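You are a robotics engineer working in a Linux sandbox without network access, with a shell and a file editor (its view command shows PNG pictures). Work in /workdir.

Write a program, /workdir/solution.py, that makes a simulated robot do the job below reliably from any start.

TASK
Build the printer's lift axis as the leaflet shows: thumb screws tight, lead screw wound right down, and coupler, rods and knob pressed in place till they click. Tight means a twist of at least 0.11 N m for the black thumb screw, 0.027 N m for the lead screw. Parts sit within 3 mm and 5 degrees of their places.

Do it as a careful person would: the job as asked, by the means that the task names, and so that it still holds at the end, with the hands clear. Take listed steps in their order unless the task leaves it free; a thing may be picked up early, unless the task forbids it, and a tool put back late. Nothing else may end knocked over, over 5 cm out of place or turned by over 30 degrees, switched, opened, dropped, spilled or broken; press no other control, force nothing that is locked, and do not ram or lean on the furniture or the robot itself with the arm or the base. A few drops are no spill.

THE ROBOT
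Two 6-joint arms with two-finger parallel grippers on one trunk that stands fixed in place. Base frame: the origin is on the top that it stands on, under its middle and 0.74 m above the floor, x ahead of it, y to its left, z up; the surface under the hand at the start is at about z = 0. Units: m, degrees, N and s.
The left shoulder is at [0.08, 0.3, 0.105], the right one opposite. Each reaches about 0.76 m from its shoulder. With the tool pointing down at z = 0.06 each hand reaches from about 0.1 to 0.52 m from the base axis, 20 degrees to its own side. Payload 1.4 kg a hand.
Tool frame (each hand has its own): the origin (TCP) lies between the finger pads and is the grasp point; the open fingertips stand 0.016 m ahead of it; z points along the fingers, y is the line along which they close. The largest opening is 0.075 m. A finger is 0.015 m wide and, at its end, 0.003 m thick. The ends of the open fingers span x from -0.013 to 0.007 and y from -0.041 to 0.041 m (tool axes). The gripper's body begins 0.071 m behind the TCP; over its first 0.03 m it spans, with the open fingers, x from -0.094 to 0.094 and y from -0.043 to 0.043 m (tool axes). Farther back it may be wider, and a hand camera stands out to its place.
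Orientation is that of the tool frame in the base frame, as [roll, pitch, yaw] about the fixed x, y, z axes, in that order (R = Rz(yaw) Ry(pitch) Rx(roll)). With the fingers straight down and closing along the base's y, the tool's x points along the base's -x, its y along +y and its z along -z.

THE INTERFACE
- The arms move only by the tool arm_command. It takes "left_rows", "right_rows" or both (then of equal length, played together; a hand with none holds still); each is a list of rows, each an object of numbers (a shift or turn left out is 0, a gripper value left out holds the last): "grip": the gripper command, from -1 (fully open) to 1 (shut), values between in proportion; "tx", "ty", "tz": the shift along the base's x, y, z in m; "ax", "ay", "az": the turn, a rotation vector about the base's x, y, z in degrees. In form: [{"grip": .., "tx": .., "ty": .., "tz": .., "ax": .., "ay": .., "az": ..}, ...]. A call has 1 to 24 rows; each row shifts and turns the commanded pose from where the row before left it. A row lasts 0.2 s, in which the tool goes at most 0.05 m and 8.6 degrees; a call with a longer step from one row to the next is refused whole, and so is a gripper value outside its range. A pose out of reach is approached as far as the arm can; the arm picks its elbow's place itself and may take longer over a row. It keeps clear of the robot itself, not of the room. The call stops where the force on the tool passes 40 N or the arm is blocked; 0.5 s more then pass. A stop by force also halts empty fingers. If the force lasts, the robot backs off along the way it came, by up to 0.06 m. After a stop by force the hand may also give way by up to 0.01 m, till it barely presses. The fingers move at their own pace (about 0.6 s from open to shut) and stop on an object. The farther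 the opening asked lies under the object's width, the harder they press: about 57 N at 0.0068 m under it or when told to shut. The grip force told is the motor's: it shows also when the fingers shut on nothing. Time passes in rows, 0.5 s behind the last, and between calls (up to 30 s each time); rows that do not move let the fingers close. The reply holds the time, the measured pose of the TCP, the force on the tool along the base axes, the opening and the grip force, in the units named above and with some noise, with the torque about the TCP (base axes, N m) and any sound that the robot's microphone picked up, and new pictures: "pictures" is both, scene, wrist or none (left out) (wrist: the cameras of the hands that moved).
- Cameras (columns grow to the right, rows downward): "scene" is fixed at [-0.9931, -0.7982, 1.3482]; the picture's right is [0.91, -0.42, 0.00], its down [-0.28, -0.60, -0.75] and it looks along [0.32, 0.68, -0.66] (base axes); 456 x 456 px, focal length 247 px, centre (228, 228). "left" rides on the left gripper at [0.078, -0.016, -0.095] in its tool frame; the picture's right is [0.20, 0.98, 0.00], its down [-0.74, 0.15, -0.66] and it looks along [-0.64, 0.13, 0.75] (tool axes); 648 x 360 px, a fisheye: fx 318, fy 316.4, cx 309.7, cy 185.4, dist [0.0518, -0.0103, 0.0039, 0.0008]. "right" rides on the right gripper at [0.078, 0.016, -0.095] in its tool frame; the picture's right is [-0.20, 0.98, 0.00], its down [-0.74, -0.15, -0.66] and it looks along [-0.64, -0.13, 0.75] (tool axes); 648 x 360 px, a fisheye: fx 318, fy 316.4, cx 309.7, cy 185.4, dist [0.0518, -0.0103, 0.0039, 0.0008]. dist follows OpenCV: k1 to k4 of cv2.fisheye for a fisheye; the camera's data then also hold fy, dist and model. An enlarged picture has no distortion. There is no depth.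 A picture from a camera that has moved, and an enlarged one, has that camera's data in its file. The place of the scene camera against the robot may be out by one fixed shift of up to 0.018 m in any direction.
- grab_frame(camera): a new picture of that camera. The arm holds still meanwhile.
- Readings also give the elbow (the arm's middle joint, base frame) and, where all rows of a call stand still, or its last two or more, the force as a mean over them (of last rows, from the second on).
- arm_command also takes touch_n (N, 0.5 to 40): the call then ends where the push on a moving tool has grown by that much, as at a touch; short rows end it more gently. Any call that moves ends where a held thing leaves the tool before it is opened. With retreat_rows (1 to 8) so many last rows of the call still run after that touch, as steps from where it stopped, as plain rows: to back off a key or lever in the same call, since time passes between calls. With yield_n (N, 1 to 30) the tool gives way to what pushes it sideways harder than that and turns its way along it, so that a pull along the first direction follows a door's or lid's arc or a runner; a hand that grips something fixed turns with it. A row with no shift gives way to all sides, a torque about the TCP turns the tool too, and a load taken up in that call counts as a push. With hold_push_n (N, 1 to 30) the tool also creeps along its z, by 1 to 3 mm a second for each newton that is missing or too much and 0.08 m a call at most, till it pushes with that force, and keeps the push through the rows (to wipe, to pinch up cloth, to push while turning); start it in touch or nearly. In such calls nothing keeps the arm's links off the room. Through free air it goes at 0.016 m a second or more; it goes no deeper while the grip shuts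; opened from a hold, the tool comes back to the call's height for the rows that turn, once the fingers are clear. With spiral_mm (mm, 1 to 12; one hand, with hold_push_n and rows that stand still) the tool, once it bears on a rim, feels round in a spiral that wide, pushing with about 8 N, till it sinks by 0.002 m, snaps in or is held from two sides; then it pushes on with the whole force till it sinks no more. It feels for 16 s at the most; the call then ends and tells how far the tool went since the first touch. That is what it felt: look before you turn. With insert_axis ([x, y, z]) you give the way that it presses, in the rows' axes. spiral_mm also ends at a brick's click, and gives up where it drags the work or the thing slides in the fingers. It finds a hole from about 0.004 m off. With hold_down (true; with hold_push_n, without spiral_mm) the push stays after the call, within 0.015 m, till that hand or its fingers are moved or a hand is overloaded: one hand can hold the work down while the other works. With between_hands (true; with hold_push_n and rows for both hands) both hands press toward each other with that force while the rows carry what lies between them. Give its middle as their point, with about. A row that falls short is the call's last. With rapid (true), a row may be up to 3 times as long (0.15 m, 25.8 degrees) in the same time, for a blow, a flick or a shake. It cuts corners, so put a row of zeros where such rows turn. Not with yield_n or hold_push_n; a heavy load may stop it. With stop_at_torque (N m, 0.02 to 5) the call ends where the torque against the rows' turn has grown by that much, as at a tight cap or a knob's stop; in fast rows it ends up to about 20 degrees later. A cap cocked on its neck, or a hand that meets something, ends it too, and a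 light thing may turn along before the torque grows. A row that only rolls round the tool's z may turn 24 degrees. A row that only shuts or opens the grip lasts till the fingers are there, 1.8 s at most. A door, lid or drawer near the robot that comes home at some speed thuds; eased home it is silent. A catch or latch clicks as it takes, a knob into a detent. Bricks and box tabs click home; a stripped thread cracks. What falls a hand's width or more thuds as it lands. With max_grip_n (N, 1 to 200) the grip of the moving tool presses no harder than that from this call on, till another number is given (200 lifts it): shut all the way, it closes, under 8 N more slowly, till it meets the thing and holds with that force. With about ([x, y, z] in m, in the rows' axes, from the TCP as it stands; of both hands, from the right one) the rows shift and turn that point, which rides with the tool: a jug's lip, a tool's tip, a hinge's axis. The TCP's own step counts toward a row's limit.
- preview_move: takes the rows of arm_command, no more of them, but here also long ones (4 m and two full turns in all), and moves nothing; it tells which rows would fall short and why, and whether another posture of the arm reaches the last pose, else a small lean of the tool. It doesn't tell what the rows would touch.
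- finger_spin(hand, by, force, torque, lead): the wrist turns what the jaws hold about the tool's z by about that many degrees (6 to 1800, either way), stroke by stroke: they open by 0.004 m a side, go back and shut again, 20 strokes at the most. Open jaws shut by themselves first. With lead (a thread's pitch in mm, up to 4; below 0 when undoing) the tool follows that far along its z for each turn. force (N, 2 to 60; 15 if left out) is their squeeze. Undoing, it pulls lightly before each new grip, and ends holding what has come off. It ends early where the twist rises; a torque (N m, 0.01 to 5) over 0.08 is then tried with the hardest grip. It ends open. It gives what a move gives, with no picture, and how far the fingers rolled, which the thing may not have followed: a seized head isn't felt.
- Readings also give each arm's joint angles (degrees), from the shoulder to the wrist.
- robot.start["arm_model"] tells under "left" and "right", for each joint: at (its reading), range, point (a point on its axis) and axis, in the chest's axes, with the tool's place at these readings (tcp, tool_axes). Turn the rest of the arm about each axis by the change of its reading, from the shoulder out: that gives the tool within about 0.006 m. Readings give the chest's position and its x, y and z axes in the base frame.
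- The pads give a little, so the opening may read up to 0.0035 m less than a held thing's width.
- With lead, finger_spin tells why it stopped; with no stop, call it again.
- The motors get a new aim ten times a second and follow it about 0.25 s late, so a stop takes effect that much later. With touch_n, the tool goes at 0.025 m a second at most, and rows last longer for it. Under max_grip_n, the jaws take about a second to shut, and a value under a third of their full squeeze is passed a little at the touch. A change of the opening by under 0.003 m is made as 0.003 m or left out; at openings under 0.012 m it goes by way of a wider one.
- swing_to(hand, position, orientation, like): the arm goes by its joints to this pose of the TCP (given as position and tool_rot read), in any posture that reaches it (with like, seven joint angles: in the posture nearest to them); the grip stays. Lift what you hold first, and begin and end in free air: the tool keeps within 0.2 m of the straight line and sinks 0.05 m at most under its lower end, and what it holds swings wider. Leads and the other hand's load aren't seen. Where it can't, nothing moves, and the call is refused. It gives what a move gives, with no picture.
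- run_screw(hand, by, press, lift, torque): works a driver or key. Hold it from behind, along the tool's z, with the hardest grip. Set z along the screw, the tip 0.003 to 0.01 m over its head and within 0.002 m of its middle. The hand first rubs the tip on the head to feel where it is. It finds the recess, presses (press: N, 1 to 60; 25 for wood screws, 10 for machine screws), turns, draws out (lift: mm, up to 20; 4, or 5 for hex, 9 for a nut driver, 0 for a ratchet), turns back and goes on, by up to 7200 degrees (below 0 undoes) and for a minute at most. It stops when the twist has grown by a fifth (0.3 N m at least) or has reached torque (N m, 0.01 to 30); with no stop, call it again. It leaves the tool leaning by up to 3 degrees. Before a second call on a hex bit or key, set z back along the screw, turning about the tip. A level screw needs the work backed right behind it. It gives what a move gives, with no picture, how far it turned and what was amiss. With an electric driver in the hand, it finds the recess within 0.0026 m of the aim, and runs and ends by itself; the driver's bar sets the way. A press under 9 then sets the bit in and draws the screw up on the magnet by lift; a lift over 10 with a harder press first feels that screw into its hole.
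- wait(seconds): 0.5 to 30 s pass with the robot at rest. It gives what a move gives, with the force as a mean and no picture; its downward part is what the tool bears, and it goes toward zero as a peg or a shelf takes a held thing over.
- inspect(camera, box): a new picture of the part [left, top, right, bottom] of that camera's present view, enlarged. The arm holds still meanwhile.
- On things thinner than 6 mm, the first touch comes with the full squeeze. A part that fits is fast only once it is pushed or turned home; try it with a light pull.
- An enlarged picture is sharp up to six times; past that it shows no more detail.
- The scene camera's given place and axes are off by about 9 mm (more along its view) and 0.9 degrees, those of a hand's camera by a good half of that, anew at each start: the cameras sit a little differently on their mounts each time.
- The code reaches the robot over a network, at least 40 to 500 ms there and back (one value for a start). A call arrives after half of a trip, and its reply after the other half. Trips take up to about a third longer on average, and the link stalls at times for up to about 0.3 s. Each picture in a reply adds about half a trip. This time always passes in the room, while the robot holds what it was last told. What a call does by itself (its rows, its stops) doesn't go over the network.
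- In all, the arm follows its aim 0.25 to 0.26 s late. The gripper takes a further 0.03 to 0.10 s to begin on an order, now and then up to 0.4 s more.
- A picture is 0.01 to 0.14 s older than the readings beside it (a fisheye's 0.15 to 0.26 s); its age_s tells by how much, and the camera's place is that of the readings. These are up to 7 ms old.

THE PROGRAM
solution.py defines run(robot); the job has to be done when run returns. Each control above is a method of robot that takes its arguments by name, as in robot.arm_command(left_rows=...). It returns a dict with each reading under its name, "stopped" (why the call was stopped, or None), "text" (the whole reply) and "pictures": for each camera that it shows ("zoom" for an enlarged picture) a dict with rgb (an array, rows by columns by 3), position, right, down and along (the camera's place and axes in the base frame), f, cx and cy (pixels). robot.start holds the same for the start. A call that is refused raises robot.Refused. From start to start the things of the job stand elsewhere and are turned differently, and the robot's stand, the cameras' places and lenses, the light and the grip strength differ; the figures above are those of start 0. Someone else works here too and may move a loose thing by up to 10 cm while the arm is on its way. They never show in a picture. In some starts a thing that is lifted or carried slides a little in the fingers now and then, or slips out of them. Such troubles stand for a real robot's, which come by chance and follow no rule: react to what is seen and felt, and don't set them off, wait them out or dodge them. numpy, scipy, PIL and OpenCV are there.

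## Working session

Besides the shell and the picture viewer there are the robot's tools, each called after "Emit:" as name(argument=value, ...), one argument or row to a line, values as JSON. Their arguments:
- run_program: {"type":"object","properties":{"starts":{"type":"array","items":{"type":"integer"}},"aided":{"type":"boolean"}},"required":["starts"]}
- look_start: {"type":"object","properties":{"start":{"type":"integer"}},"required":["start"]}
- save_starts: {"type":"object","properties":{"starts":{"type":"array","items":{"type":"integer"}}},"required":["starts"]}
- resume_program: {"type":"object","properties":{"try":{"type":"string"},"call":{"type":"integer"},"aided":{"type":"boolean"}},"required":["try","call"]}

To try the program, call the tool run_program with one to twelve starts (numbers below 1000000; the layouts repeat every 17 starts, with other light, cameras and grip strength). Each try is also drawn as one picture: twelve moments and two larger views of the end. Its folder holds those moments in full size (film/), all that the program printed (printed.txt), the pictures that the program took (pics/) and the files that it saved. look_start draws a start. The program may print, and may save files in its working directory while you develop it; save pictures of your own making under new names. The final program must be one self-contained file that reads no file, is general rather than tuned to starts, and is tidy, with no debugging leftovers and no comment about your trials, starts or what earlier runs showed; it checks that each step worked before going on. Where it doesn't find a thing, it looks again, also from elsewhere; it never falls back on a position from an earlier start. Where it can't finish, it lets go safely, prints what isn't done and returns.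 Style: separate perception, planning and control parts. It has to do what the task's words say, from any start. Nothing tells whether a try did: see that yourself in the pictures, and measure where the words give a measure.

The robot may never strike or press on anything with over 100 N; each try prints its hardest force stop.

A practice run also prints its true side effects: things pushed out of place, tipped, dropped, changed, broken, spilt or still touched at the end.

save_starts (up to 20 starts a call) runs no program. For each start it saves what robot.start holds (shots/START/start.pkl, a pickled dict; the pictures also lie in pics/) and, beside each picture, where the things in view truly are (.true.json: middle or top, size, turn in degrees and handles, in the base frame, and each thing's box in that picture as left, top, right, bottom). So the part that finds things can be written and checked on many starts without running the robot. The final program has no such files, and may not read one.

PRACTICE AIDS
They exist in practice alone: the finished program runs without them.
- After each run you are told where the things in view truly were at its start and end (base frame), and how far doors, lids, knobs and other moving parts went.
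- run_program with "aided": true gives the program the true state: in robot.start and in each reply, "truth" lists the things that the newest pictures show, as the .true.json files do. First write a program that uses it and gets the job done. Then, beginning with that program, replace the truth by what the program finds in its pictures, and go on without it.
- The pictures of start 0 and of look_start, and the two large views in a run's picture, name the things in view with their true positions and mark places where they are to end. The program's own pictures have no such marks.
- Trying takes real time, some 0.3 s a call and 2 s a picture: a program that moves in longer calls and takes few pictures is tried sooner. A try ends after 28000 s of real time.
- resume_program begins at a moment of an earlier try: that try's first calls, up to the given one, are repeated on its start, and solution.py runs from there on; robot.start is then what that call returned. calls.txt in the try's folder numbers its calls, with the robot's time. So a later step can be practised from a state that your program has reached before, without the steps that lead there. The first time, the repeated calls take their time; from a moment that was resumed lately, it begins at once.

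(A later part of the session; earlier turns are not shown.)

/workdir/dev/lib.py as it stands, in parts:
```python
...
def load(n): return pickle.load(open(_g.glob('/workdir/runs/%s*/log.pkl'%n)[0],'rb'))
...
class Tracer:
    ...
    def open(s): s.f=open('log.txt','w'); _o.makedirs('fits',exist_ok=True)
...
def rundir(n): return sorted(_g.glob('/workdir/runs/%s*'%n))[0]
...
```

Emit:
run_program(
  starts=[8,12,2,3,5,9],
  aided=true,
)

```text
start 8: the program ran to its end; ended at 970 s after 550 calls; force stops 0; side effects: none; picture: runs/055_start8/film.png
truly, at the start (base frame, m): axis foot middle [0.288, -0.011, 0.023], turned -166.0 degrees; lift motor middle [0.192, 0.141, 0.03], turned 108.0 degrees; motor strap middle [0.271, 0.264, 0.004], turned -93.0 degrees; stop sleeve middle [0.419, 0.02, 0.03], turned 160.0 degrees; brass bushing middle [0.402, 0.074, 0.012], turned -123.0 degrees; brass bushing middle [0.233, 0.368, 0.012], turned -93.0 degrees; lift carriage middle [0.144, -0.123, 0.01], turned 7.0 degrees; top block middle [0.258, -0.209, 0.009], turned -66.0 degrees; black thumb screw middle [0.486, -0.252, 0.009], turned -49.0 degrees; guide rod middle [0.412, -0.036, 0.09], turned 90.0 degrees; black thumb screw middle [0.494, -0.276, 0.009], turned -42.0 degrees; guide rod middle [0.412, -0.078, 0.09], turned 90.0 degrees; shaft coupler middle [0.456, 0.28, 0.01], turned -139.0 degrees; lead screw middle [0.412, -0.12, 0.073], turned 90.0 degrees; jog knob middle [0.314, 0.139, 0.009], turned 86.0 degrees; filament drive wheel middle [0.38, 0.472, 0.009], turned 90.0 degrees
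truly, at the end (base frame, m): axis foot middle [0.288, -0.011, 0.023], turned -165.0 degrees; lift motor middle [0.288, -0.011, 0.038], turned 105.0 degrees; motor strap middle [0.288, -0.01, 0.05], turned -165.0 degrees; stop sleeve middle [0.133, 0.048, 0.03], turned -66.0 degrees; lift carriage middle [0.144, -0.123, 0.01], turned 7.0 degrees; top block middle [0.258, -0.209, 0.009], turned -66.0 degrees; black thumb screw middle [0.671, -0.102, 0.008], turned -50.0 degrees; shaft coupler middle [0.456, 0.28, 0.01], turned -139.0 degrees; output carrier middle [0.247, 0.485, 0.018], turned -105.0 degrees; ring gear middle [0.264, 0.576, 0.015], turned -82.0 degrees; filament drive wheel middle [0.38, 0.472, 0.009], turned 90.0 degrees; gearbox cover middle [0.374, 0.559, 0.007], turned -100.0 degrees; planet carrier middle [0.247, 0.815, 0.014], turned -70.0 degrees
Stopped, as the screw 2 is not where it was. Not done: fit the screw 2, run screw 1 in, tighten screw 2, tighten screw 1, fit the coupler, fit the rod 1, fit the rod 2, fit the sleeve 1, fit the sleeve 2, fit the carriage, fit the bushing 1, fit the bushing 2, seat the bushings, fit the lead screw, wind the lead screw down, fit the top block, fit the knob

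start 12: the program ran to its end; ended at 2248 s after 1188 calls; force stops 0; side effects: none; picture: runs/055_start12/film.png
truly, at the start (base frame, m): axis foot middle [0.292, -0.062, 0.023], turned -71.0 degrees; lift motor middle [0.427, -0.01, 0.03], turned 23.0 degrees; stop sleeve middle [0.334, 0.166, 0.03], turned 111.0 degrees; stop sleeve middle [0.408, 0.241, 0.03], turned 136.0 degrees; brass bushing middle [0.263, 0.207, 0.012], turned 90.0 degrees; lift carriage middle [0.249, -0.215, 0.01], turned 137.0 degrees; top block middle [0.26, -0.348, 0.009], turned 64.0 degrees; black thumb screw middle [0.453, -0.262, 0.009], turned 38.0 degrees; guide rod middle [0.412, -0.136, 0.09], turned 90.0 degrees; black thumb screw middle [0.445, -0.309, 0.009], turned 90.0 degrees; guide rod middle [0.412, -0.178, 0.09], turned 90.0 degrees; shaft coupler middle [0.312, 0.073, 0.01], turned 65.0 degrees; lead screw middle [0.412, -0.22, 0.073], turned 90.0 degrees; jog knob middle [0.319, 0.119, 0.009], turned 175.0 degrees; filament drive wheel middle [0.38, 0.372, 0.009], turned 90.0 degrees; output bearing middle [0.317, 0.372, 0.004], turned 90.0 degrees
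truly, at the end (base frame, m): axis foot middle [0.292, -0.061, 0.023], turned -71.0 degrees; stop sleeve middle [0.278, -0.021, 0.058], turned -155.0 degrees; brass bushing middle [0.305, -0.101, 0.101], turned -23.0 degrees; stop sleeve middle [0.306, -0.101, 0.058], turned 123.0 degrees; brass bushing middle [0.279, -0.022, 0.101], turned 77.0 degrees; lift carriage middle [0.292, -0.061, 0.098], turned 109.0 degrees; top block middle [0.292, -0.061, 0.175], turned -71.0 degrees; guide rod middle [0.306, -0.101, 0.093], turned 109.0 degrees; lead screw middle [0.292, -0.061, 0.138], turned 124.0 degrees; jog knob middle [0.292, -0.061, 0.202], turned 179.0 degrees; ring gear middle [0.264, 0.476, 0.015], turned -82.0 degrees; output bearing middle [0.317, 0.372, 0.004], turned 90.0 degrees; gearbox cover middle [0.374, 0.459, 0.007], turned -100.0 degrees; filament drive wheel middle [0.38, 0.372, 0.009], turned 90.0 degrees; planet carrier middle [0.247, 0.715, 0.014], turned -70.0 degrees; leaflet middle [0.591, 0.6, 0.133], turned -90.0 degrees
The lift axis is built.

start 2: the program ran to its end; ended at 2131 s after 1092 calls; force stops 0; side effects: none; picture: runs/055_start2/film.png
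truly, at the start (base frame, m): axis foot middle [0.227, -0.158, 0.023], turned -140.0 degrees; lift motor middle [0.373, -0.055, 0.03], turned 119.0 degrees; motor strap middle [0.31, 0.124, 0.004], turned -93.0 degrees; stop sleeve middle [0.394, 0.019, 0.03], turned 170.0 degrees; brass bushing middle [0.501, -0.245, 0.012], turned -14.0 degrees; lift carriage middle [0.301, -0.311, 0.01], turned -157.0 degrees; top block middle [0.527, -0.382, 0.009], turned -41.0 degrees; black thumb screw middle [0.412, -0.312, 0.026], turned 90.0 degrees; guide rod middle [0.412, -0.186, 0.09], turned 90.0 degrees; black thumb screw middle [0.418, -0.405, 0.009], turned -134.0 degrees; guide rod middle [0.412, -0.225, 0.09], turned 90.0 degrees; shaft coupler middle [0.353, 0.227, 0.01], turned 21.0 degrees; lead screw middle [0.412, -0.273, 0.073], turned 91.0 degrees; jog knob middle [0.405, 0.178, 0.009], turned 43.0 degrees; filament drive wheel middle [0.38, 0.322, 0.009], turned 90.0 degrees; output bearing middle [0.317, 0.322, 0.004], turned 90.0 degrees
truly, at the end (base frame, m): axis foot middle [0.226, -0.158, 0.023], turned -140.0 degrees; motor strap middle [0.232, -0.151, 0.053], turned -124.0 degrees; brass bushing middle [0.501, -0.245, 0.012], turned -14.0 degrees; top block middle [0.527, -0.382, 0.009], turned -41.0 degrees; guide rod middle [0.412, -0.186, 0.09], turned 90.0 degrees; black thumb screw middle [0.31, -0.255, 0.016], turned 149.0 degrees; guide rod middle [0.412, -0.228, 0.09], turned 90.0 degrees; shaft coupler middle [0.353, 0.227, 0.01], turned 21.0 degrees; lead screw middle [0.412, -0.273, 0.073], turned 91.0 degrees; jog knob middle [0.405, 0.178, 0.009], turned 43.0 degrees; ring gear middle [0.264, 0.426, 0.015], turned -82.0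 degrees; output carrier middle [0.247, 0.335, 0.018], turned -105.0 degrees; output bearing middle [0.317, 0.322, 0.004], turned 90.0 degrees; gearbox cover middle [0.374, 0.409, 0.007], turned -100.0 degrees; planet carrier middle [0.247, 0.665, 0.014], turned -70.0 degrees; leaflet middle [0.591, 0.55, 0.133], turned -90.0 degrees
Stopped, as the screw 2 is not where it was. Not done: tighten screw 2, tighten screw 1, fit the coupler, fit the rod 1, fit the rod 2, fit the sleeve 1, fit the sleeve 2, fit the carriage, fit the bushing 1, fit the bushing 2, seat the bushings, fit the lead screw, wind the lead screw down, fit the top block, fit the knob

start 3: the program ran to its end; ended at 3249 s after 2036 calls; force stops 0; side effects: none; picture: runs/055_start3/film.png
truly, at the start (base frame, m): axis foot middle [0.283, -0.061, 0.023], turned -80.0 degrees; lift motor middle [0.391, 0.055, 0.03], turned -92.0 degrees; motor strap middle [0.255, 0.181, 0.004], turned -116.0 degrees; stop sleeve middle [0.231, -0.181, 0.03], turned -173.0 degrees; stop sleeve middle [0.191, 0.071, 0.03], turned -48.0 degrees; brass bushing middle [0.386, -0.072, 0.012], turned 156.0 degrees; lift carriage middle [0.284, -0.264, 0.01], turned -143.0 degrees; top block middle [0.067, -0.129, 0.009], turned -137.0 degrees; black thumb screw middle [0.412, -0.262, 0.026], turned 90.0 degrees; guide rod middle [0.412, -0.136, 0.09], turned 90.0 degrees; black thumb screw middle [0.406, -0.354, 0.009], turned -76.0 degrees; guide rod middle [0.412, -0.178, 0.09], turned 90.0 degrees; shaft coupler middle [0.268, 0.073, 0.01], turned 39.0 degrees; lead screw middle [0.412, -0.22, 0.073], turned 90.0 degrees; jog knob middle [0.318, 0.083, 0.009], turned 126.0 degrees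; filament drive wheel middle [0.38, 0.372, 0.009], turned 90.0 degrees
truly, at the end (base frame, m): axis foot middle [0.283, -0.061, 0.023], turned -79.0 degrees; lift motor middle [0.283, -0.061, 0.038], turned 101.0 degrees; motor strap middle [0.282, -0.062, 0.05], turned 101.0 degrees; stop sleeve middle [0.231, -0.181, 0.03], turned -173.0 degrees; brass bushing middle [0.17, -0.144, 0.012], turned 88.0 degrees; stop sleeve middle [0.191, 0.071, 0.03], turned -48.0 degrees; lift carriage middle [0.284, -0.264, 0.01], turned -143.0 degrees; top block middle [0.067, -0.129, 0.009], turned -137.0 degrees; guide rod middle [0.269, -0.024, 0.033], turned -78.0 degrees; lead screw middle [0.412, -0.22, 0.073], turned 90.0 degrees; ring gear middle [0.264, 0.476, 0.015], turned -82.0 degrees; output carrier middle [0.247, 0.385, 0.018], turned -105.0 degrees; output bearing middle [0.317, 0.372, 0.004], turned 90.0 degrees; gearbox cover middle [0.374, 0.459, 0.007], turned -100.0 degrees; filament drive wheel middle [0.38, 0.372, 0.009], turned 90.0 degrees; planet carrier middle [0.247, 0.715, 0.014], turned -70.0 degrees
Stopped, as the rod 1 is not where it was. Not done: fit the rod 1, fit the rod 2, fit the sleeve 1, fit the sleeve 2, fit the carriage, fit the bushing 1, fit the bushing 2, seat the bushings, fit the lead screw, wind the lead screw down, fit the top block, fit the knob

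start 5: the program ran to its end; ended at 1089 s after 543 calls; force stops 0; side effects: none; picture: runs/055_start5/film.png
truly, at the start (base frame, m): axis foot middle [0.305, -0.155, 0.023], turned -96.0 degrees; lift motor middle [0.092, 0.104, 0.03], turned -2.0 degrees; stop sleeve middle [0.313, 0.144, 0.03], turned -166.0 degrees; brass bushing middle [0.358, 0.012, 0.012], turned 89.0 degrees; stop sleeve middle [0.184, -0.199, 0.03], turned -163.0 degrees; brass bushing middle [0.44, 0.045, 0.012], turned -135.0 degrees; lift carriage middle [0.221, -0.311, 0.01], turned -22.0 degrees; top block middle [0.343, -0.425, 0.009], turned 104.0 degrees; black thumb screw middle [0.461, -0.387, 0.009], turned -100.0 degrees; guide rod middle [0.412, -0.236, 0.09], turned 90.0 degrees; black thumb screw middle [0.413, -0.494, 0.009], turned 122.0 degrees; guide rod middle [0.412, -0.278, 0.09], turned 90.0 degrees; shaft coupler middle [0.448, -0.062, 0.01], turned -113.0 degrees; lead screw middle [0.412, -0.32, 0.073], turned 90.0 degrees; jog knob middle [0.288, 0.017, 0.009], turned -113.0 degrees; filament drive wheel middle [0.38, 0.272, 0.009], turned 90.0 degrees
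truly, at the end (base frame, m): axis foot middle [0.305, -0.155, 0.023], turned -96.0 degrees; lift motor middle [0.304, -0.155, 0.038], turned -6.0 degrees; motor strap middle [0.305, -0.155, 0.05], turned -96.0 degrees; stop sleeve middle [0.313, 0.144, 0.03], turned -166.0 degrees; stop sleeve middle [0.184, -0.199, 0.03], turned -163.0 degrees; lift carriage middle [0.221, -0.311, 0.01], turned -22.0 degrees; top block middle [0.343, -0.425, 0.009], turned 104.0 degrees; guide rod middle [0.412, -0.236, 0.09], turned 90.0 degrees; black thumb screw middle [0.483, -0.407, 0.016], turned -62.0 degrees; guide rod middle [0.412, -0.278, 0.09], turned 90.0 degrees; lead screw middle [0.412, -0.32, 0.073], turned 90.0 degrees; ring gear middle [0.264, 0.376, 0.015], turned -82.0 degrees; gearbox cover middle [0.374, 0.359, 0.007], turned -100.0 degrees; planet carrier middle [0.247, 0.615, 0.014], turned -70.0 degrees; output bearing middle [0.317, 0.272, 0.004], turned 90.0 degrees; filament drive wheel middle [0.38, 0.272, 0.009], turned 90.0 degrees
Stopped, as the screw 2 is not where it was. Not done: fit the screw 2, run screw 1 in, tighten screw 2, tighten screw 1, fit the coupler, fit the rod 1, fit the rod 2, fit the sleeve 1, fit the sleeve 2, fit the carriage, fit the bushing 1, fit the bushing 2, seat the bushings, fit the lead screw, wind the lead screw down, fit the top block, fit the knob

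start 9: the program ran to its end; ended at 2325 s after 1404 calls; force stops 0; side effects: none; picture: runs/055_start9/film.png
truly, at the start (base frame, m): axis foot middle [0.357, -0.237, 0.023], turned 177.0 degrees; lift motor middle [0.095, -0.144, 0.03], turned -49.0 degrees; brass bushing middle [0.253, -0.419, 0.012], turned -76.0 degrees; lift carriage middle [0.136, -0.465, 0.01], turned 106.0 degrees; top block middle [0.303, -0.553, 0.009], turned -121.0 degrees; black thumb screw middle [0.358, -0.442, 0.009], turned -110.0 degrees; guide rod middle [0.412, -0.336, 0.09], turned 90.0 degrees; guide rod middle [0.412, -0.378, 0.09], turned 90.0 degrees; shaft coupler middle [0.358, -0.045, 0.01], turned -164.0 degrees; lead screw middle [0.412, -0.42, 0.073], turned 90.0 degrees; jog knob middle [0.44, -0.034, 0.009], turned -128.0 degrees; gearbox cover middle [0.374, 0.259, 0.007], turned -100.0 degrees; filament drive wheel middle [0.38, 0.172, 0.009], turned 90.0 degrees; ring gear middle [0.264, 0.276, 0.015], turned -82.0 degrees; output bearing middle [0.317, 0.172, 0.004], turned 90.0 degrees; output carrier middle [0.247, 0.185, 0.018], turned -105.0 degrees
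truly, at the end (base frame, m): axis foot middle [0.356, -0.237, 0.023], turned 176.0 degrees; lift motor middle [0.356, -0.238, 0.038], turned -4.0 degrees; motor strap middle [0.356, -0.237, 0.05], turned -4.0 degrees; stop sleeve middle [0.398, -0.24, 0.058], turned 0.0 degrees; brass bushing middle [0.314, -0.235, 0.101], turned -14.0 degrees; stop sleeve middle [0.314, -0.235, 0.058], turned -100.0 degrees; brass bushing middle [0.398, -0.241, 0.101], turned 24.0 degrees; lift carriage middle [0.356, -0.237, 0.098], turned 176.0 degrees; top block middle [0.356, -0.237, 0.175], turned -4.0 degrees; black thumb screw middle [0.354, -0.268, 0.053], turned -131.0 degrees; guide rod middle [0.398, -0.24, 0.093], turned 101.0 degrees; guide rod middle [0.314, -0.234, 0.093], turned 86.0 degrees; shaft coupler middle [0.356, -0.238, 0.069], turned 162.0 degrees; lead screw middle [0.356, -0.237, 0.138], turned 131.0 degrees; jog knob middle [0.356, -0.237, 0.202], turned -103.0 degrees; planet carrier middle [0.247, 0.515, 0.014], turned -70.0 degrees
The lift axis is built.
```

```bash
cd /workdir/dev; python3 hl.py 055 | cut -c1-170 | uniq -f1 -c | cut -c5- | head -120
```

```text
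  1 == 055_start12
  1 [238]  held screw 1 0.64 -> 0.81 [9, 0, -4, 0, -16, 1]
  1 [239] !! fit the screw 1 : the screw 1 has slid in the fingers put, lower, enter, look]
  1 [315]  held screw 2 0.77 -> 0.86 [7, 0, -1, -1, -13, 0]
  1 [316] !! fit the screw 2 : the screw 2 has slid in the fingers put, lower, enter, look]
  1 [1098]  held top block 0.66 -> 0.73 [0, 0, 1, 0, -1, 0]
  1 [1117] name=top block attempt=5 push=0.0 past=-0.2448 F=[
  1 [1188 2248] END foot [0.292, -0.061] -71 | top block [0, 0, -1]/0 | knob [0, 0, 0]/0
  1 == 055_start2
  1 [166] DROP motor from [ 0.382 -0.081  0.27 ] foot [ 0.229 -0.156]
  1 [167]   reply arm_command {'max_grip_n': 200} None ['heard: thud']
  1 [168] !! fit the motor : left the tool , arrive, approach, bad]
  1 [266] DROP screw 1 from [ 0.289 -0.174  0.126] foot [ 0.229 -0.155]
  1 [267]   reply arm_command {'max_grip_n': 200} None ['heard: thud']
  1 [268] !! fit the screw 1 : left the tool , arrive, approach, bad]
  1 [296] !! fit the screw 1 : the screw 1 has moved fit, fetch, take, grasp]
  1 [303] !! fit the screw 1 : Missing the screw 1 is not where it was fit, fetch, take, grasp]
  1 [327] !! fit the screw 1 : Missing the screw 1 is not where it was , take, grasp, close_on]
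  1 [398]  held screw 1 0.61 -> 0.76 [8, 0, -2, 0, -17, 0]
  1 [399] !! fit the screw 1 : the screw 1 has slid in the fingers put, lower, enter, look]
  1 [515] name=screw 2 attempt=5 push=0.0 past=0.2329 F=[-0.
  1 [545] !! fit the screw 2 : the screw 2 does not go in fit, put, lower, enter]
  1 [559]  held screw 2 0.78 -> 0.87 [-7, 0, 2, 0, 14, 1]
  1 [560] !! fit the screw 2 : the screw 2 has slid in the fingers put, lower, enter, look]
  1 [596] !! fit the screw 2 : Missing the screw 2 is not where it was fit, check]
  1 [790] !! tighten screw 2 : Missing the screw 2 is not where it was tighten, __enter__, look]
  1 [825] !! tighten screw 2 : Missing the screw 2 is not where it was tighten, fit, fetch]
  1 [855] DROP carriage from [ 0.301 -0.307  0.085] foot [ 0.23  -0.156]
  1 [857] !! tighten screw 2 : left the tool , arrive, approach, bad]
 11 [913] !! tighten screw 2 : Missing the screw 2 is not where it was tighten, fit, fetch]
  1 [1092 2130] END foot [0.226, -0.158] -140 | strap [6, 7, 3]/6 | screw 1 [0, 0, 0]/0
  1 == 055_start3
  1 [121] DROP motor from [0.377 0.01  0.031] foot [ 0.281 -0.058]
  1 [123] !! fit the motor : left the tool , arrive, approach, bad]
  1 [268] DROP screw 2 from [ 0.454 -0.258  0.347] foot [ 0.282 -0.057]
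  1 [269]   reply arm_command {'max_grip_n': 200} None ['heard: thud']
  1 [270] !! fit the screw 2 : left the tool , arrive, approach, bad]
  1 [297] !! fit the screw 2 : Missing the screw 2 is not where it was fit, fetch]
  3 [322] !! fit the screw 2 : Missing the screw 2 is not where it was fit, fetch, take, grasp]
  1 [432]  held screw 2 0.59 -> 0.85 [-1, 0, 3, 0, -1, -2]
  1 [767] DROP rod 1 from [0.354 0.009 0.11 ] foot [ 0.281 -0.059]
  1 [768]   reply arm_command {'max_grip_n': 200} None ['heard: thud']
  1 [769] !! fit the rod 1 : left the tool , arrive, approach, bad]
 11 [907] !! fit the rod 1 : the rod 1 is not to be found , refind, search, scour]
  1 [2014] !! fit the rod 1 : the rod 1 has moved fit, fetch, take, grasp]
  1 [2031] !! fit the rod 1 : Missing the rod 1 is not where it was fit, fetch]
  1 [2036 3249] END foot [0.283, -0.061] -79 | screw 2 [0, 0, 0]/0 | coupler [0, 0, -1]/0
  1 == 055_start5
  1 [266] DROP screw 2 from [ 0.443 -0.377  0.095] foot [ 0.309 -0.154]
  1 [268] !! fit the screw 2 : left the tool , arrive, approach, bad]
 13 [295] !! fit the screw 2 : Missing the screw 2 is not where it was fit, fetch]
  1 [543 1089] END foot [0.305, -0.155] -96 | strap [0, 0, 0]/0 | screw 1 [0, 1, 5]/0
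  1 == 055_start8
  1 [240] !! fit the screw 2 : Missing the screw 2 is not where it was fit, fetch, take, grasp]
 13 [277] !! fit the screw 2 : Missing the screw 2 is not where it was fit, fetch]
  1 [550 970] END foot [0.288, -0.011] -165 | strap [0, 1, 0]/0 | screw 1 [0, 0, 5]/0
  1 == 055_start9
  1 [153] DROP strap from [ 0.346 -0.168  0.119] foot [ 0.352 -0.238]
  1 [155] !! fit the strap : left the tool , arrive, approach, bad]
  1 [251]  held screw 1 0.31 -> 0.86 [-6, 0, 5, 0, 15, 0]
  1 [252] !! fit the screw 1 : the screw 1 has slid in the fingers put, lower, enter, look]
  1 [760]  held rod 1 0.6 -> 0.7 [-4, 0, 0, 0, 1, 0]
  1 [845] name=rod 2 attempt=5 push=0.0 past=-0.2991 F=[0.5 
  1 [870] !! fit the rod 2 : the rod 2 does not go in fit, put, lower, enter]
  1 [879] review name=rod 2 pinch=[ 0.0005 -0.0001  0.1072] tilt=10.3465 at=[ 0.3082 -0.2337  0.0426] hole=None
  1 [926] DROP sleeve 1 from [ 0.27  -0.179  0.132] foot [ 0.353 -0.238]
  1 [927]   reply arm_command {'max_grip_n': 200} None ['heard: thud']
  1 [928] !! fit the sleeve 1 : left the tool , arrive, approach, bad]
  1 [970]  held sleeve 1 0.48 -> 0.84 [-1, 0, 0, 0, 0, 0]
  1 [1030] DROP carriage from [ 0.171 -0.477  0.049] foot [ 0.353 -0.237]
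  1 [1032] !! fit the carriage : left the tool , arrive, approach, bad]
  1 [1404 2325] END foot [0.356, -0.237] 176 | top block [0, 0, -1]/0 | knob [0, 0, 0]/0
```

```bash
cd /workdir/runs; for f in */log.txt; do grep -q FAKE $f || grep -H -iE "thud|slipped|left the|leaves the|fell|no longer" $f | cut -c1-200; done | head -30; cd ../dev; W=170 ./lg 055_start8 'STEP turn the foot' | grep -v "enter name" | head -60
```

```text
025_start4/log.txt:[364 749]   reply arm_command {} stopped in row 9 (left hand): the held thing left the tool; the commanded pose is now the measured one ['stopped in row 9 (left hand): the held thin
034_start0/log.txt:[233 395]   reply arm_command {} stopped in row 3 (left hand): the held thing left the tool; the commanded pose is now the measured one []
034_start0/log.txt:[233 396] MISHAP Setback the left arm stopped: stopped in row 3 (left hand): the held thing left the tool; the commanded pose is now the measured one ['fit', 'put', 'arrive', 'appro
042_start8/log.txt:[129 207]   reply arm_command {} stopped in row 6 (left hand): the held thing left the tool; the commanded pose is now the measured one []
042_start8/log.txt:[129 209] MISHAP Setback the left arm stopped: stopped in row 6 (left hand): the held thing left the tool; the commanded pose is now the measured one ['fit', 'put', 'arrive', 'appro
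046_start0/log.txt:[167 280]   reply arm_command {} stopped in row 3 (left hand): the held thing left the tool; the commanded pose is now the measured one []
046_start0/log.txt:[167 282] MISHAP Setback the left arm stopped: stopped in row 3 (left hand): the held thing left the tool; the commanded pose is now the measured one ['fit', 'put', 'arrive', 'appro
047_start0/log.txt:[872 1415]   reply arm_command {} stopped in row 6 (right hand): the held thing left the tool; the commanded pose is now the measured one ['heard: thud']
047_start0/log.txt:[872 1417] MISHAP Setback the right arm stopped: stopped in row 6 (right hand): the held thing left the tool; the commanded pose is now the measured one ['fit', 'put', 'arrive', 'ap
047_start8/log.txt:[646 1113]   reply arm_command {} stopped in row 8 (left hand): the held thing left the tool; the commanded pose is now the measured one []
047_start8/log.txt:[646 1115] MISHAP Setback the left arm stopped: stopped in row 8 (left hand): the held thing left the tool; the commanded pose is now the measured one ['fit', 'put', 'arrive', 'appr
[114 182] STEP turn the foot into reach cpu 33 rss 501 foot [0.288, -0.011] -166 | 
[118 191] site site=False move=False
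[118 191] STEP fit the motor cpu 34 rss 501 foot [0.288, -0.011] -166 | 
[118 191] move name=motor hand=left cost=0.6611 tilt=0.0 pinch=[0.   0.   0.03] relay=False
[130 207] gripped name=motor w=0.0418 miss=[-0.1  0.5 -0.5]
[143 223] lowered name=motor height=0.0669 floor=0.0 F=[-1.  -0.9  0.8] lat=[ 1.2 -1. ]
[147 225] check name=motor seen=True off=[ 0.1546 -0.6388  0.5748] angle=0.2959
[147 225] STEP fit the strap cpu 36 rss 501 foot [0.288, -0.011] -166 | motor [0, 0, 0]/0
[147 225] move name=strap hand=left cost=1.3263 tilt=10.0 pinch=[0.     0.     0.0094] relay=False
[155 237] gripped name=strap w=0.0329 miss=[0.3 0.2 0.1]
[175 260] lowered name=strap height=-0.1117 floor=0.0 F=[ 0.4 -0.8  4.3] lat=[-0.   0.2]
[179 263] check name=strap seen=True off=[-0.3008 -0.7957 -0.0032] angle=0.63
[179 263] STEP fit the screw 1 cpu 37 rss 501 foot [0.288, -0.011] -166 | motor [0, 0, 0]/0 | strap [1, 0, 0]/0
[179 263] move name=screw 1 hand=right cost=11.5151 tilt=135.0 pinch=[-0.0045  0.      0.0025] relay=[0.231, 0.071, 0.008]
[190 282] gripped name=screw 1 w=0.0032 miss=[0.7 0.6 1. ]
[200 303] lowered name=screw 1 height=-0.6461 floor=0.0 F=[ 0.  -1.2  0.5] lat=[0.3 0.6]
[202 305] move name=screw 1 hand=left cost=6.1684 tilt=60.0 pinch=[-0.003   0.      0.0288] relay=False
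[211 320] gripped name=screw 1 w=0.0156 miss=[-0.4 -0.  -0.4]
[229 345] lowered name=screw 1 height=5.5015 floor=5.3 F=[-2.4  2.4  4.7] lat=[-0.5  0.8]
[233 349] check name=screw 1 seen=True off=[0.022  0.0631 5.3011] angle=1.2754
[233 349] STEP fit the screw 2 cpu 45 rss 544 foot [0.288, -0.011] -165 | strap [0, 1, 0]/0 | screw 1 [0, 0, 5]/0
[233 349] move name=screw 2 hand=right cost=11.7173 tilt=135.0 pinch=[-0.0055  0.      0.0015] relay=[0.145, -0.056, 0.008]
[238 362] fit#70 right screw 2 sup 0.00 n 157 surprise 0.1 BAD [ 0.1 -0.1 -0.1 -0.   0.   0. ]
[239 362] hunt name=screw 2 merit=0.1693 change=[-4.8  6.9  5.9 -3.1 -1.3 -0.1]
[239 362] fit#71 right screw 2 sup 0.13 n 152 surprise 1.5 BAD [-1.4  1.3  2.8 -0.7 -0.5 -0.1]
[239 362] hunt name=screw 2 merit=0.0884 change=[-3.6  5.8  1.4 -3.2 -1.6  0.1]
[239 362] fit#72 right screw 2 sup 0.11 n 158 surprise 0.4 BAD [-0.3  0.2  0.6  0.5  0.3 -0. ]
[239 362] hunt name=screw 2 merit=0.0871 change=[-5.2  9.6  4.   4.3  2.2 -0.1]
[239 362] fit#73 right screw 2 sup 0.10 n 151 surprise 0.2 BAD [-0.2  0.2  0.  -0.2 -0.1 -0. ]
[240 362] hunt name=screw 2 merit=0.1661 change=[-5.5  8.1  9.8 -2.  -1.6 -0. ]
[240 362] fit#74 right screw 2 sup 0.20 n 164 surprise 2.4 BAD [  2.8  -5.8  -0.9 -15.2  -7.1   0. ]
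[240 362] hunt name=screw 2 merit=0.1554 change=[-15.2  29.5  10.3  18.5   9.7  -0.2]
[240 362] fit#75 right screw 2 sup 0.16 n 167 surprise 1.5 BAD [-1.9  3.3  0.3  9.6  4.8 -0.1]
[240 362] hunt name=screw 2 merit=0.1514 change=[-7.1 12.   6.6 -0.7 -0.8 -0.1]
[240 362] fit#76 right screw 2 sup 0.20 n 162 surprise 2.4 BAD [  3.5  -8.5   0.8 -14.9  -7.    0. ]
[240 362] MISHAP Missing the screw 2 is not where it was ['fit', 'fetch', 'take', 'grasp']
[245 371] fit#77 right screw 2 sup 0.00 n 169 surprise 0.1 BAD [-0.  -0.1  0.1 -0.   0.  -0. ]
[246 371] hunt name=screw 2 merit=0.0 change=[ 0.6 -1.5  0.3 -0.2 -0.1 -0. ]
[246 371] fit#78 right screw 2 sup 0.00 n 169 surprise 0.3 BAD [ 0.3 -0.8  0.6 -0.2 -0.1 -0. ]
[246 371] hunt name=screw 2 merit=0.0 change=[-1.1  2.2 -0.4  0.1  0.1  0. ]
[246 371] fit#79 right screw 2 sup 0.00 n 166 surprise 0.4 BAD [-0.6  1.5  0.1  0.5  0.2  0. ]
[246 371] hunt name=screw 2 merit=0.0 change=[ 0.5 -1.1 -1.9 -1.  -0.4 -0. ]
[246 371] fit#80 right screw 2 sup 0.00 n 170 surprise 0.2 BAD [ 0.2 -0.2 -0.7 -0.1 -0.   0. ]
[247 371] hunt name=screw 2 merit=0.0 change=[ 0.7 -1.6  0.5 -0.2 -0.1 -0. ]
[247 371] fit#81 right screw 2 sup 0.00 n 168 surprise 0.1 BAD [ 0.  -0.1  0.3 -0.1 -0.1 -0. ]
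[247 371] hunt name=screw 2 merit=0.0 change=[  6.3 -13.5   1.9  -2.   -1.    0. ]
[247 371] fit#82 right screw 2 sup 0.00 n 181 surprise 1.8 BAD [  7.3 -15.6  -0.5  -2.1  -1.   -0. ]
[247 371] hunt name=screw 2 merit=0.0 change=[  6.3 -13.5   1.9  -3.   -1.6  -0. ]
[247 371] fit#83 right screw 2 sup 0.00 n 181 surprise 1.8 BAD [  7.1 -15.3  -0.   -2.3  -1.1  -0. ]
[249 377] fit#84 right screw 2 sup 0.00 n 168 surprise 0.2 BAD [ 0.2 -0.3  0.1 -0.1 -0.1  0. ]
[250 377] hunt name=screw 2 merit=0.0384 change=[-2.5  4.3 -1.4 -7.7 -3.5  0. ]
[250 377] fit#85 right screw 2 sup 0.02 n 146 surprise 0.4 BAD [-0.3  0.7 -0.   1.1  0.6  0. ]
[250 377] hunt name=screw 2 merit=0.027 change=[-3.6  6.3 -0.4  1.2  0.7 -0. ]
[250 377] fit#86 right screw 2 sup 0.01 n 142 surprise 1.5 BAD [-2.   3.9 -3.6  0.7  0.5  0. ]
[250 377] hunt name=screw 2 merit=0.027 change=[-3.7  6.6 -0.4  2.2  1.3  0. ]
[250 377] fit#87 right screw 2 sup 0.02 n 145 surprise 1.3 BAD [-1.7  3.3 -3.6  0.6  0.4  0. ]
[251 377] hunt name=screw 2 merit=0.1488 change=[-17.9  34.9  16.7  11.7   6.   -0.2]
[251 377] fit#88 right screw 2 sup 0.03 n 119 surprise 2.0 BAD [-8.1 16.2 -3.3  3.5  1.8 -0. ]
[251 377] hunt name=screw 2 merit=0.1488 change=[-17.4  34.1  16.7  10.6   5.2  -0.3]
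[251 377] fit#89 right screw 2 sup 0.06 n 94 surprise 1.7 BAD [-7.  14.   0.1  1.   0.5  0. ]
```

```bash
cd /workdir/dev; sed -i "s/awk '!\/fit#\/ || \/BAD\/'/awk -v f=\"\${F:-0}\" '(!\/fit#\/ \&\& !\/\\\\] hunt\/) || (f \&\& \/BAD\/)'/" lg; cat lg; W=150 ./lg 055_start8 'MISHAP' | head -8; cat > t1.py <<'E'
from exp import *
import glob
for run in ['055_start8','047_start8','042_start8','047_start13','055_start12']+[d.split('/')[-1] for d in glob.glob('/workdir/runs/0[34]*_start6')]:
  try:
    L=pickle.load(open(rundir(run)+'/log.pkl','rb'));seq=[]
    for d in L['truth']:
        s=sorted(tuple(t['centre'][:2]) for t in d if t['name']=='black thumb screw')
        if s and (not seq or seq[-1]!=s): seq.append(s)
    print(run,seq[:14])
  except Exception as e: print(run,e)
E
python3 t1.py | cut -c1-700; grep -n "screw" src/b_tparts.py
```

```text
#!/bin/bash
# lg RUN [from-regex] : log without good fits
d=/workdir/runs/$1; [ -d $d ] || d=$(ls -d /workdir/runs/$1* | head -1)
awk -v r="${2:-.}" '$0~r{p=1} p' $d/log.txt | grep -vE "^ +[~^]+$|^Traceback|^  File .*(exp|solution).py" | awk -v f="${F:-0}" '(!/fit#/ && !/\] hunt/) || (f && /BAD/)' | cut -c1-${W:-230}
[240 362] MISHAP Missing the screw 2 is not where it was ['fit', 'fetch', 'take', 'grasp']
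[260 393] identify name=screw 2 merits=[(0.48, 75, 130), (0.48, 75, 129), (0.48, 75, 129), (0.48, 75, 129)]
[262 393] identify name=screw 2 merits=[(0.81, 90, 40), (0.74, 90, 41), (0.68, 75, -146), (0.66, 75, 46)]
[277 428] MISHAP Missing the screw 2 is not where it was ['fit', 'fetch']
[298 470] MISHAP Missing the screw 2 is not where it was ['fit', 'fetch']
[321 516] MISHAP Missing the screw 2 is not where it was ['fit', 'fetch']
[343 561] MISHAP Missing the screw 2 is not where it was ['fit', 'fetch']
[365 606] MISHAP Missing the screw 2 is not where it was ['fit', 'fetch']
055_start8 [[(0.486, -0.252), (0.494, -0.276)], [(0.487, -0.251), (0.495, -0.274)], [(0.489, -0.25), (0.497, -0.273)], [(0.491, -0.248), (0.498, -0.271)], [(0.492, -0.247), (0.499, -0.27)], [(0.493, -0.246), (0.501, -0.268)], [(0.495, -0.245), (0.502, -0.267)], [(0.497, -0.243), (0.504, -0.265)], [(0.5, -0.241), (0.506, -0.262)], [(0.5, -0.24), (0.506, -0.262)], [(0.502, -0.238), (0.508, -0.26)], [(0.502, -0.238), (0.509, -0.26)], [(0.506, -0.235), (0.512, -0.256)], [(0.509, -0.233), (0.514, -0.254)]]
047_start8 [[(0.486, -0.252), (0.494, -0.276)], [(0.487, -0.251), (0.495, -0.274)], [(0.489, -0.25), (0.497, -0.273)], [(0.491, -0.248), (0.498, -0.271)], [(0.492, -0.247), (0.499, -0.27)], [(0.493, -0.246), (0.501, -0.268)], [(0.495, -0.245), (0.502, -0.267)], [(0.497, -0.243), (0.504, -0.265)], [(0.5, -0.241), (0.506, -0.262)], [(0.5, -0.24), (0.506, -0.262)], [(0.502, -0.238), (0.508, -0.26)], [(0.502, -0.238), (0.509, -0.26)], [(0.506, -0.235), (0.512, -0.256)], [(0.509, -0.233), (0.514, -0.254)]]
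042_start8 [[(0.486, -0.252), (0.494, -0.276)], [(0.487, -0.251), (0.495, -0.274)], [(0.489, -0.25), (0.497, -0.273)], [(0.491, -0.248), (0.498, -0.271)], [(0.492, -0.247), (0.499, -0.27)], [(0.494, -0.246), (0.501, -0.268)], [(0.495, -0.245), (0.502, -0.267)], [(0.497, -0.243), (0.504, -0.264)], [(0.498, -0.243), (0.504, -0.264)], [(0.5, -0.241), (0.506, -0.262)], [(0.5, -0.24), (0.506, -0.262)], [(0.5, -0.24), (0.507, -0.262)], [(0.503, -0.238), (0.509, -0.259)], [(0.506, -0.235), (0.512, -0.256)]]
047_start13 [[(0.293, -0.209), (0.481, -0.367)], [(0.292, -0.211), (0.481, -0.367)], [(0.291, -0.213), (0.481, -0.367)], [(0.29, -0.215), (0.481, -0.367)], [(0.29, -0.216), (0.481, -0.367)], [(0.289, -0.218), (0.481, -0.367)], [(0.288, -0.22), (0.481, -0.367)], [(0.287, -0.223), (0.481, -0.367)], [(0.286, -0.226), (0.481, -0.367)], [(0.285, -0.229), (0.481, -0.367)], [(0.283, -0.233), (0.481, -0.367)], [(0.283, -0.233)], [(0.281, -0.236), (0.481, -0.367)], [(0.28, -0.24), (0.481, -0.367)]]
055_start12 [[(0.445, -0.309), (0.453, -0.262)], [(0.453, -0.262)], [(0.445, -0.309), (0.453, -0.262)]]
042_start6 [[(0.424, -0.344), (0.517, -0.298)], [(0.424, -0.344), (0.518, -0.297)], [(0.424, -0.344), (0.519, -0.295)], [(0.424, -0.344), (0.52, -0.293)], [(0.424, -0.344), (0.521, -0.291)], [(0.424, -0.344), (0.522, -0.289)], [(0.424, -0.344), (0.523, -0.287)], [(0.424, -0.344), (0.524, -0.285)], [(0.424, -0.344), (0.525, -0.282)], [(0.424, -0.344), (0.527, -0.279)], [(0.424, -0.344)], [(0.529, -0.275)], [(0.53, -0.272)], [(0.424, -0.344), (0.53, -0.272)]]
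046_start6 [[(0.424, -0.344), (0.517, -0.298)], [(0.424, -0.344), (0.518, -0.297)], [(0.424, -0.344), (0.519, -0.295)], [(0.424, -0.344), (0.52, -0.293)], [(0.424, -0.344), (0.521, -0.291)], [(0.424, -0.344), (0.522, -0.289)], [(0.424, -0.344), (0.522, -0.288)], [(0.424, -0.344), (0.524, -0.285)], [(0.424, -0.344), (0.525, -0.282)], [(0.424, -0.344), (0.527, -0.279)], [(0.424, -0.344)], [(0.529, -0.275)], [(0.53, -0.272)], [(0.424, -0.344), (0.53, -0.272)]]
036_start6 [[(0.424, -0.344), (0.517, -0.298)], [(0.424, -0.344), (0.518, -0.297)], [(0.424, -0.344), (0.519, -0.295)], [(0.424, -0.344), (0.52, -0.293)], [(0.424, -0.344), (0.521, -0.291)], [(0.424, -0.344), (0.522, -0.289)], [(0.424, -0.344), (0.522, -0.288)], [(0.424, -0.344), (0.524, -0.285)], [(0.424, -0.344), (0.525, -0.282)], [(0.424, -0.344), (0.527, -0.279)], [(0.424, -0.344)], [(0.529, -0.275)], [(0.53, -0.272)], [(0.424, -0.344), (0.53, -0.272)]]
034_start6 [[(0.424, -0.344), (0.517, -0.298)], [(0.424, -0.344), (0.518, -0.297)], [(0.424, -0.344), (0.519, -0.295)], [(0.424, -0.344), (0.52, -0.293)], [(0.424, -0.344), (0.521, -0.291)], [(0.424, -0.344), (0.522, -0.289)], [(0.424, -0.344), (0.522, -0.288)], [(0.424, -0.344), (0.524, -0.285)], [(0.424, -0.344), (0.525, -0.282)], [(0.424, -0.344), (0.527, -0.279)], [(0.424, -0.344)], [(0.529, -0.275)], [(0.53, -0.272)], [(0.424, -0.344), (0.53, -0.272)]]
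20:    'screw': [Solid(disc(4.8), 0, 16, 'steel'), Solid(disc(9.8), 16, 21, 'dark'), Solid(disc(16.4), 21, 32, 'dark')],
28:    'lead screw': [Solid(disc(8), 0, 135, 'steel')],
105:    return (0.4 if kind_of(name) in ('screw', 'knob') else 0.2) * MM
```

```bash
cd /workdir/dev; grep -E "identify|STEP" ../runs/055_start8/log.txt | head -18 | cut -c1-60; W=140 ./lg 055_start2 'STEP fit the motor' | grep -vE "enter name|identify|gripped" | head -64
```

```text
[0 0] STEP find the parts cpu 1 rss 111 
[11 13] identify name=foot merits=[(0.15, 0, 115), (0.05, 0,
[14 16] identify name=foot merits=[(0.89, 0, 17), (0.89, 0, 
[74 119] identify name=bushing 2 merits=[(0.82, 0, 0), (0.82
[76 125] identify name=coupler merits=[(0.85, 90, -75), (0.8
[81 132] identify name=strap merits=[(0.91, 0, 177), (0.91, 
[83 135] identify name=knob merits=[(0.86, 0, 0), (0.75, 180
[86 139] identify name=motor merits=[(0.7, 0, -4), (0.25, 0,
[89 143] identify name=bushing 1 merits=[(0.88, 0, 0), (0.51
[92 148] identify name=sleeve 1 merits=[(0.62, 0, 0), (0.19,
[95 153] identify name=sleeve 2 merits=[(0.86, 0, 0), (0.29,
[98 161] identify name=carriage merits=[(0.82, 0, 0), (0.82,
[100 164] identify name=stand merits=[(0.84, 0, 0), (0.83, 0
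[102 167] identify name=top block merits=[(0.72, 0, 1), (0.7
[108 176] identify name=screw 1 merits=[(0.0, 90, 150), (0.0
[110 176] identify name=screw 1 merits=[(0.85, 90, 42), (0.8
[112 182] identify name=screw 2 merits=[(0.0, 90, 153), (0.0
[114 182] identify name=screw 2 merits=[(0.89, 90, 48), (0.8
[150 284] STEP fit the motor cpu 36 rss 515 foot [0.227, -0.158] -140 | 
[150 284] move name=motor hand=right cost=0.612 tilt=0.0 pinch=[0.   0.   0.03] relay=False
[162 300] SETTLE [[1.9, 1.0, 0.8], [-1.4, -1.0, -1.6], [-1.6, -1.5, -2.0], [1.1, 1.5, 2.4], [-1.0, -0.0, -1.7], [-0.4, -0.7, 1.6]] dq [-0.01
[166 313] FAKE DROP motor from [ 0.382 -0.081  0.27 ] foot [ 0.229 -0.156]
[167 313]   reply arm_command {'max_grip_n': 200} None ['heard: thud']
[168 315] MISHAP Setback left the tool ['fit', 'put', 'arrive', 'approach', 'bad']
[183 345] move name=motor hand=right cost=6.3701 tilt=44.0 pinch=[0.0014 0.     0.0314] relay=False
[204 378] held name=motor merits=[0.87 0.83 0.83 0.83 0.84 0.83 0.61] changes=[[0, 0, 0, 0, 0, 0], [0, 0, 0, 0, 0, 0], [0, 0, 0, 0, 0, 0], [
[209 390] lowered name=motor height=0.8002 floor=0.0 F=[-0.1  0.8 -1. ] lat=[-0.   0.1]
[213 393] check name=motor seen=True off=[ 0.0193 -0.1668  0.834 ] angle=0.4153
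[213 393] STEP fit the strap cpu 44 rss 515 foot [0.227, -0.158] -140 | motor [-1, 0, 0]/0
[213 393] move name=strap hand=right cost=1.6627 tilt=0.0 pinch=[0.     0.     0.0094] relay=False
[246 444] lowered name=strap height=-0.3963 floor=0.0 F=[ 0.5 -0.3  4.6] lat=[-0.4  0.2]
[250 448] check name=strap seen=True off=[-0.0619 -0.0046 -0.4289] angle=0.9314
[250 448] STEP fit the screw 1 cpu 48 rss 515 foot [0.227, -0.158] -140 | motor [-1, 0, 0]/0 | strap [-1, 0, 0]/0
[250 448] move name=screw 1 hand=right cost=0.4156 tilt=0.0 pinch=[0.    0.    0.027] relay=False
[266 478] FAKE DROP screw 1 from [ 0.289 -0.174  0.126] foot [ 0.229 -0.155]
[267 478]   reply arm_command {'max_grip_n': 200} None ['heard: thud']
[268 480] MISHAP Setback left the tool ['fit', 'put', 'arrive', 'approach', 'bad']
[285 513] move name=screw 1 hand=right cost=7.3255 tilt=105.0 pinch=[-0.0019  0.      0.0265] relay=[0.187, 0.087, 0.002]
[296 545] MISHAP Setback the screw 1 has moved ['fit', 'fetch', 'take', 'grasp']
[298 549] move name=screw 1 hand=right cost=7.0786 tilt=80.0 pinch=[0.    0.    0.027] relay=[0.187, 0.087, 0.002]
[303 569] MISHAP Missing the screw 1 is not where it was ['fit', 'fetch', 'take', 'grasp']
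[313 587] move name=screw 1 hand=right cost=6.9309 tilt=90.0 pinch=[0.    0.    0.027] relay=[0.187, 0.087, 0.002]
[327 625] MISHAP Missing the screw 1 is not where it was ['fit', 'fetch', 'take', 'grasp', 'close_on']
[354 677] move name=screw 1 hand=right cost=7.444 tilt=80.0 pinch=[0.0054 0.     0.0086] relay=[0.373, -0.063, 0.002]
[365 724] held name=screw 1 merits=[0.83 0.78 0.81 0.81] changes=[[1, 0, -2, 0, 1, 0], [2, 0, -2, 0, 1, -1], [-2, 0, -4, 0, 1, 1], [-2, 0, -
[373 735] lowered name=screw 1 height=1.3778 floor=0.0 F=[0.9 0.6 4.7] lat=[-0.5  0.3]
[375 738] move name=screw 1 hand=left cost=4.229 tilt=32.0 pinch=[0.0011 0.     0.0287] relay=False
[398 769] held name=screw 1 merits=[0.61 0.64 0.54 0.57 0.76 0.76 0.74] changes=[[1, 0, -2, 0, -2, 0], [6, -1, 1, 0, -12, 1], [0, -1, 3, 0, 
[399 774] MISHAP Setback the screw 1 has slid in the fingers ['fit', 'put', 'lower', 'enter', 'look']
[412 781] held name=screw 1 merits=[0.83 0.78 0.79 0.79 0.79 0.79 0.79] changes=[[0, 0, 0, 0, 0, 0], [-1, 0, 0, -1, 2, 0], [-1, -1, 0, -1, 2
[418 792] SETTLE [[-0.1, -0.3, 3.3], [0.5, -0.1, -1.6], [-1.3, 0.5, -1.9], [0.7, -1.2, 0.1], [-0.5, -0.2, -1.9], [-0.4, 0.3, 1.0]] dq [-0.  
[421 797] lowered name=screw 1 height=11.7887 floor=10.3 F=[-1.4  0.1 -0.2] lat=[-0.2 -0.4]
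[425 800] check name=screw 1 seen=True off=[ 0.1155 -0.2377  5.3734] angle=0.1059
[425 800] STEP fit the screw 2 cpu 187 rss 515 foot [0.227, -0.158] -140 | strap [3, 4, 1]/5 | screw 1 [0, 0, 5]/0
[425 800] move name=screw 2 hand=right cost=7.6716 tilt=105.0 pinch=[-0.0034  0.      0.0261] relay=[0.292, 0.042, 0.002]
[447 850] lowered name=screw 2 height=-0.4062 floor=0.0 F=[-0.2  0.   2.2] lat=[0.1 1.3]
[449 852] move name=screw 2 hand=left cost=4.2197 tilt=44.0 pinch=[-0.0014  0.      0.0284] relay=False
[484 893] held name=screw 2 merits=[0.87 0.84 0.85 0.83 0.84 0.85 0.85] changes=[[0, 0, 0, 0, 0, 0], [0, 0, 0, 0, 0, 0], [0, 0, 0, 0, 0, -1]
[545 999] MISHAP Setback the screw 2 does not go in ['fit', 'put', 'lower', 'enter']
[559 1008] held name=screw 2 merits=[0.78 0.66 0.75 0.77 0.86 0.87 0.76] changes=[[-3, 0, 1, 0, 5, 0], [-3, 0, 1, 0, 10, 0], [-5, 0, 1, 0, 8
[560 1014] MISHAP Setback the screw 2 has slid in the fingers ['fit', 'put', 'lower', 'enter', 'look']
[574 1023] held name=screw 2 merits=[0.8  0.77 0.77 0.77 0.77 0.76 0.76] changes=[[1, 0, 0, 0, -2, 0], [2, 0, 0, 0, -2, -1], [1, 0, 0, 0, -2
[581 1037] lowered name=screw 2 height=7.1325 floor=5.3 F=[0.9 0.  1.1] lat=[ 0.3 -0.7]
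[596 1055] check name=screw 2 seen=None off=[0.  0.  5.3] angle=0.0
[596 1055] MISHAP Missing the screw 2 is not where it was ['fit', 'check']
[617 1088] move name=screw 2 hand=right cost=7.0691 tilt=80.0 pinch=[0.002  0.     0.0273] relay=[0.381, -0.045, 0.002]
[633 1124] held name=screw 2 merits=[0.81 0.77 0.77 0.77] changes=[[1, 0, 0, 0, 1, 0], [2, 0, 2, 0, 1, 0], [2, 0, 2, 0, 1, 0], [2, 0, 2, 0, 
[639 1133] lowered name=screw 2 height=-0.1813 floor=0.0 F=[0.8 0.3 2.8] lat=[0.8 0.5]
[641 1136] move name=screw 2 hand=right cost=4.2918 tilt=38.0 pinch=[0.0012 0.     0.0286] relay=False
[665 1166] held name=screw 2 merits=[0.82 0.76 0.77 0.77 0.77 0.76 0.78] changes=[[1, 0, -1, 0, -1, 0], [2, 0, -1, 0, -3, 0], [1, 0, 0, 0, -
[670 1177] lowered name=screw 2 height=5.1354 floor=5.3 F=[ 0.  -1.6  4.9] lat=[0.1 0.1]
[674 1180] check name=screw 2 seen=True off=[-0.0879 -0.3002  5.276 ] angle=0.4304
[674 1180] STEP run screw 1 in cpu 233 rss 515 foot [0.227, -0.158] -140 | screw 1 [-2, -3, 7]/6 | screw 2 [0, 0, 5]/0
[688 1208] stroke name=screw 1 height=2.887 turned=239.8444 twist=0.04 F=[ 1.9  1.1 -0.7] miss=[-0.3  1.7 -2.2]
[696 1230] stroke name=screw 1 height=2.3539 turned=239.9305 twist=-0.01 F=[1.  1.2 1.5] miss=[-0.1  0.9  0. ]
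[710 1257] stroke name=screw 1 height=3.9422 turned=239.7445 twist=0.04 F=[0.4 1.1 0.9] miss=[-1.6  2.5  0.9]
[718 1280] stroke name=screw 1 height=3.4098 turned=239.5841 twist=0.03 F=[1.9 1.6 0.4] miss=[-1.   1.1 -0.9]
[728 1307] stroke name=screw 1 height=2.8782 turned=239.2487 twist=-0.01 F=[ 2.5  0.9 -1.5] miss=[-0.9  1.5 -1.2]
[740 1331] stroke name=screw 1 height=2.8316 turned=239.8143 twist=0.03 F=[0.9 0.  2.1] miss=[-1.2  1.3  0.7]
[747 1354] stroke name=screw 1 height=2.2996 turned=239.3854 twist=-0.02 F=[2.  0.2 1.4] miss=[-1.4  1.1 -0.7]
[755 1378] stroke name=screw 1 height=1.7668 turned=239.793 twist=0.02 F=[ 1.8 -0.6  1.6] miss=[-0.9  1.  -0.2]
[768 1400]   reply arm_command {'stop_at_torque': 0.15} stopped in row 13 (right hand): the torque grew by the amount asked; the commanded p
```

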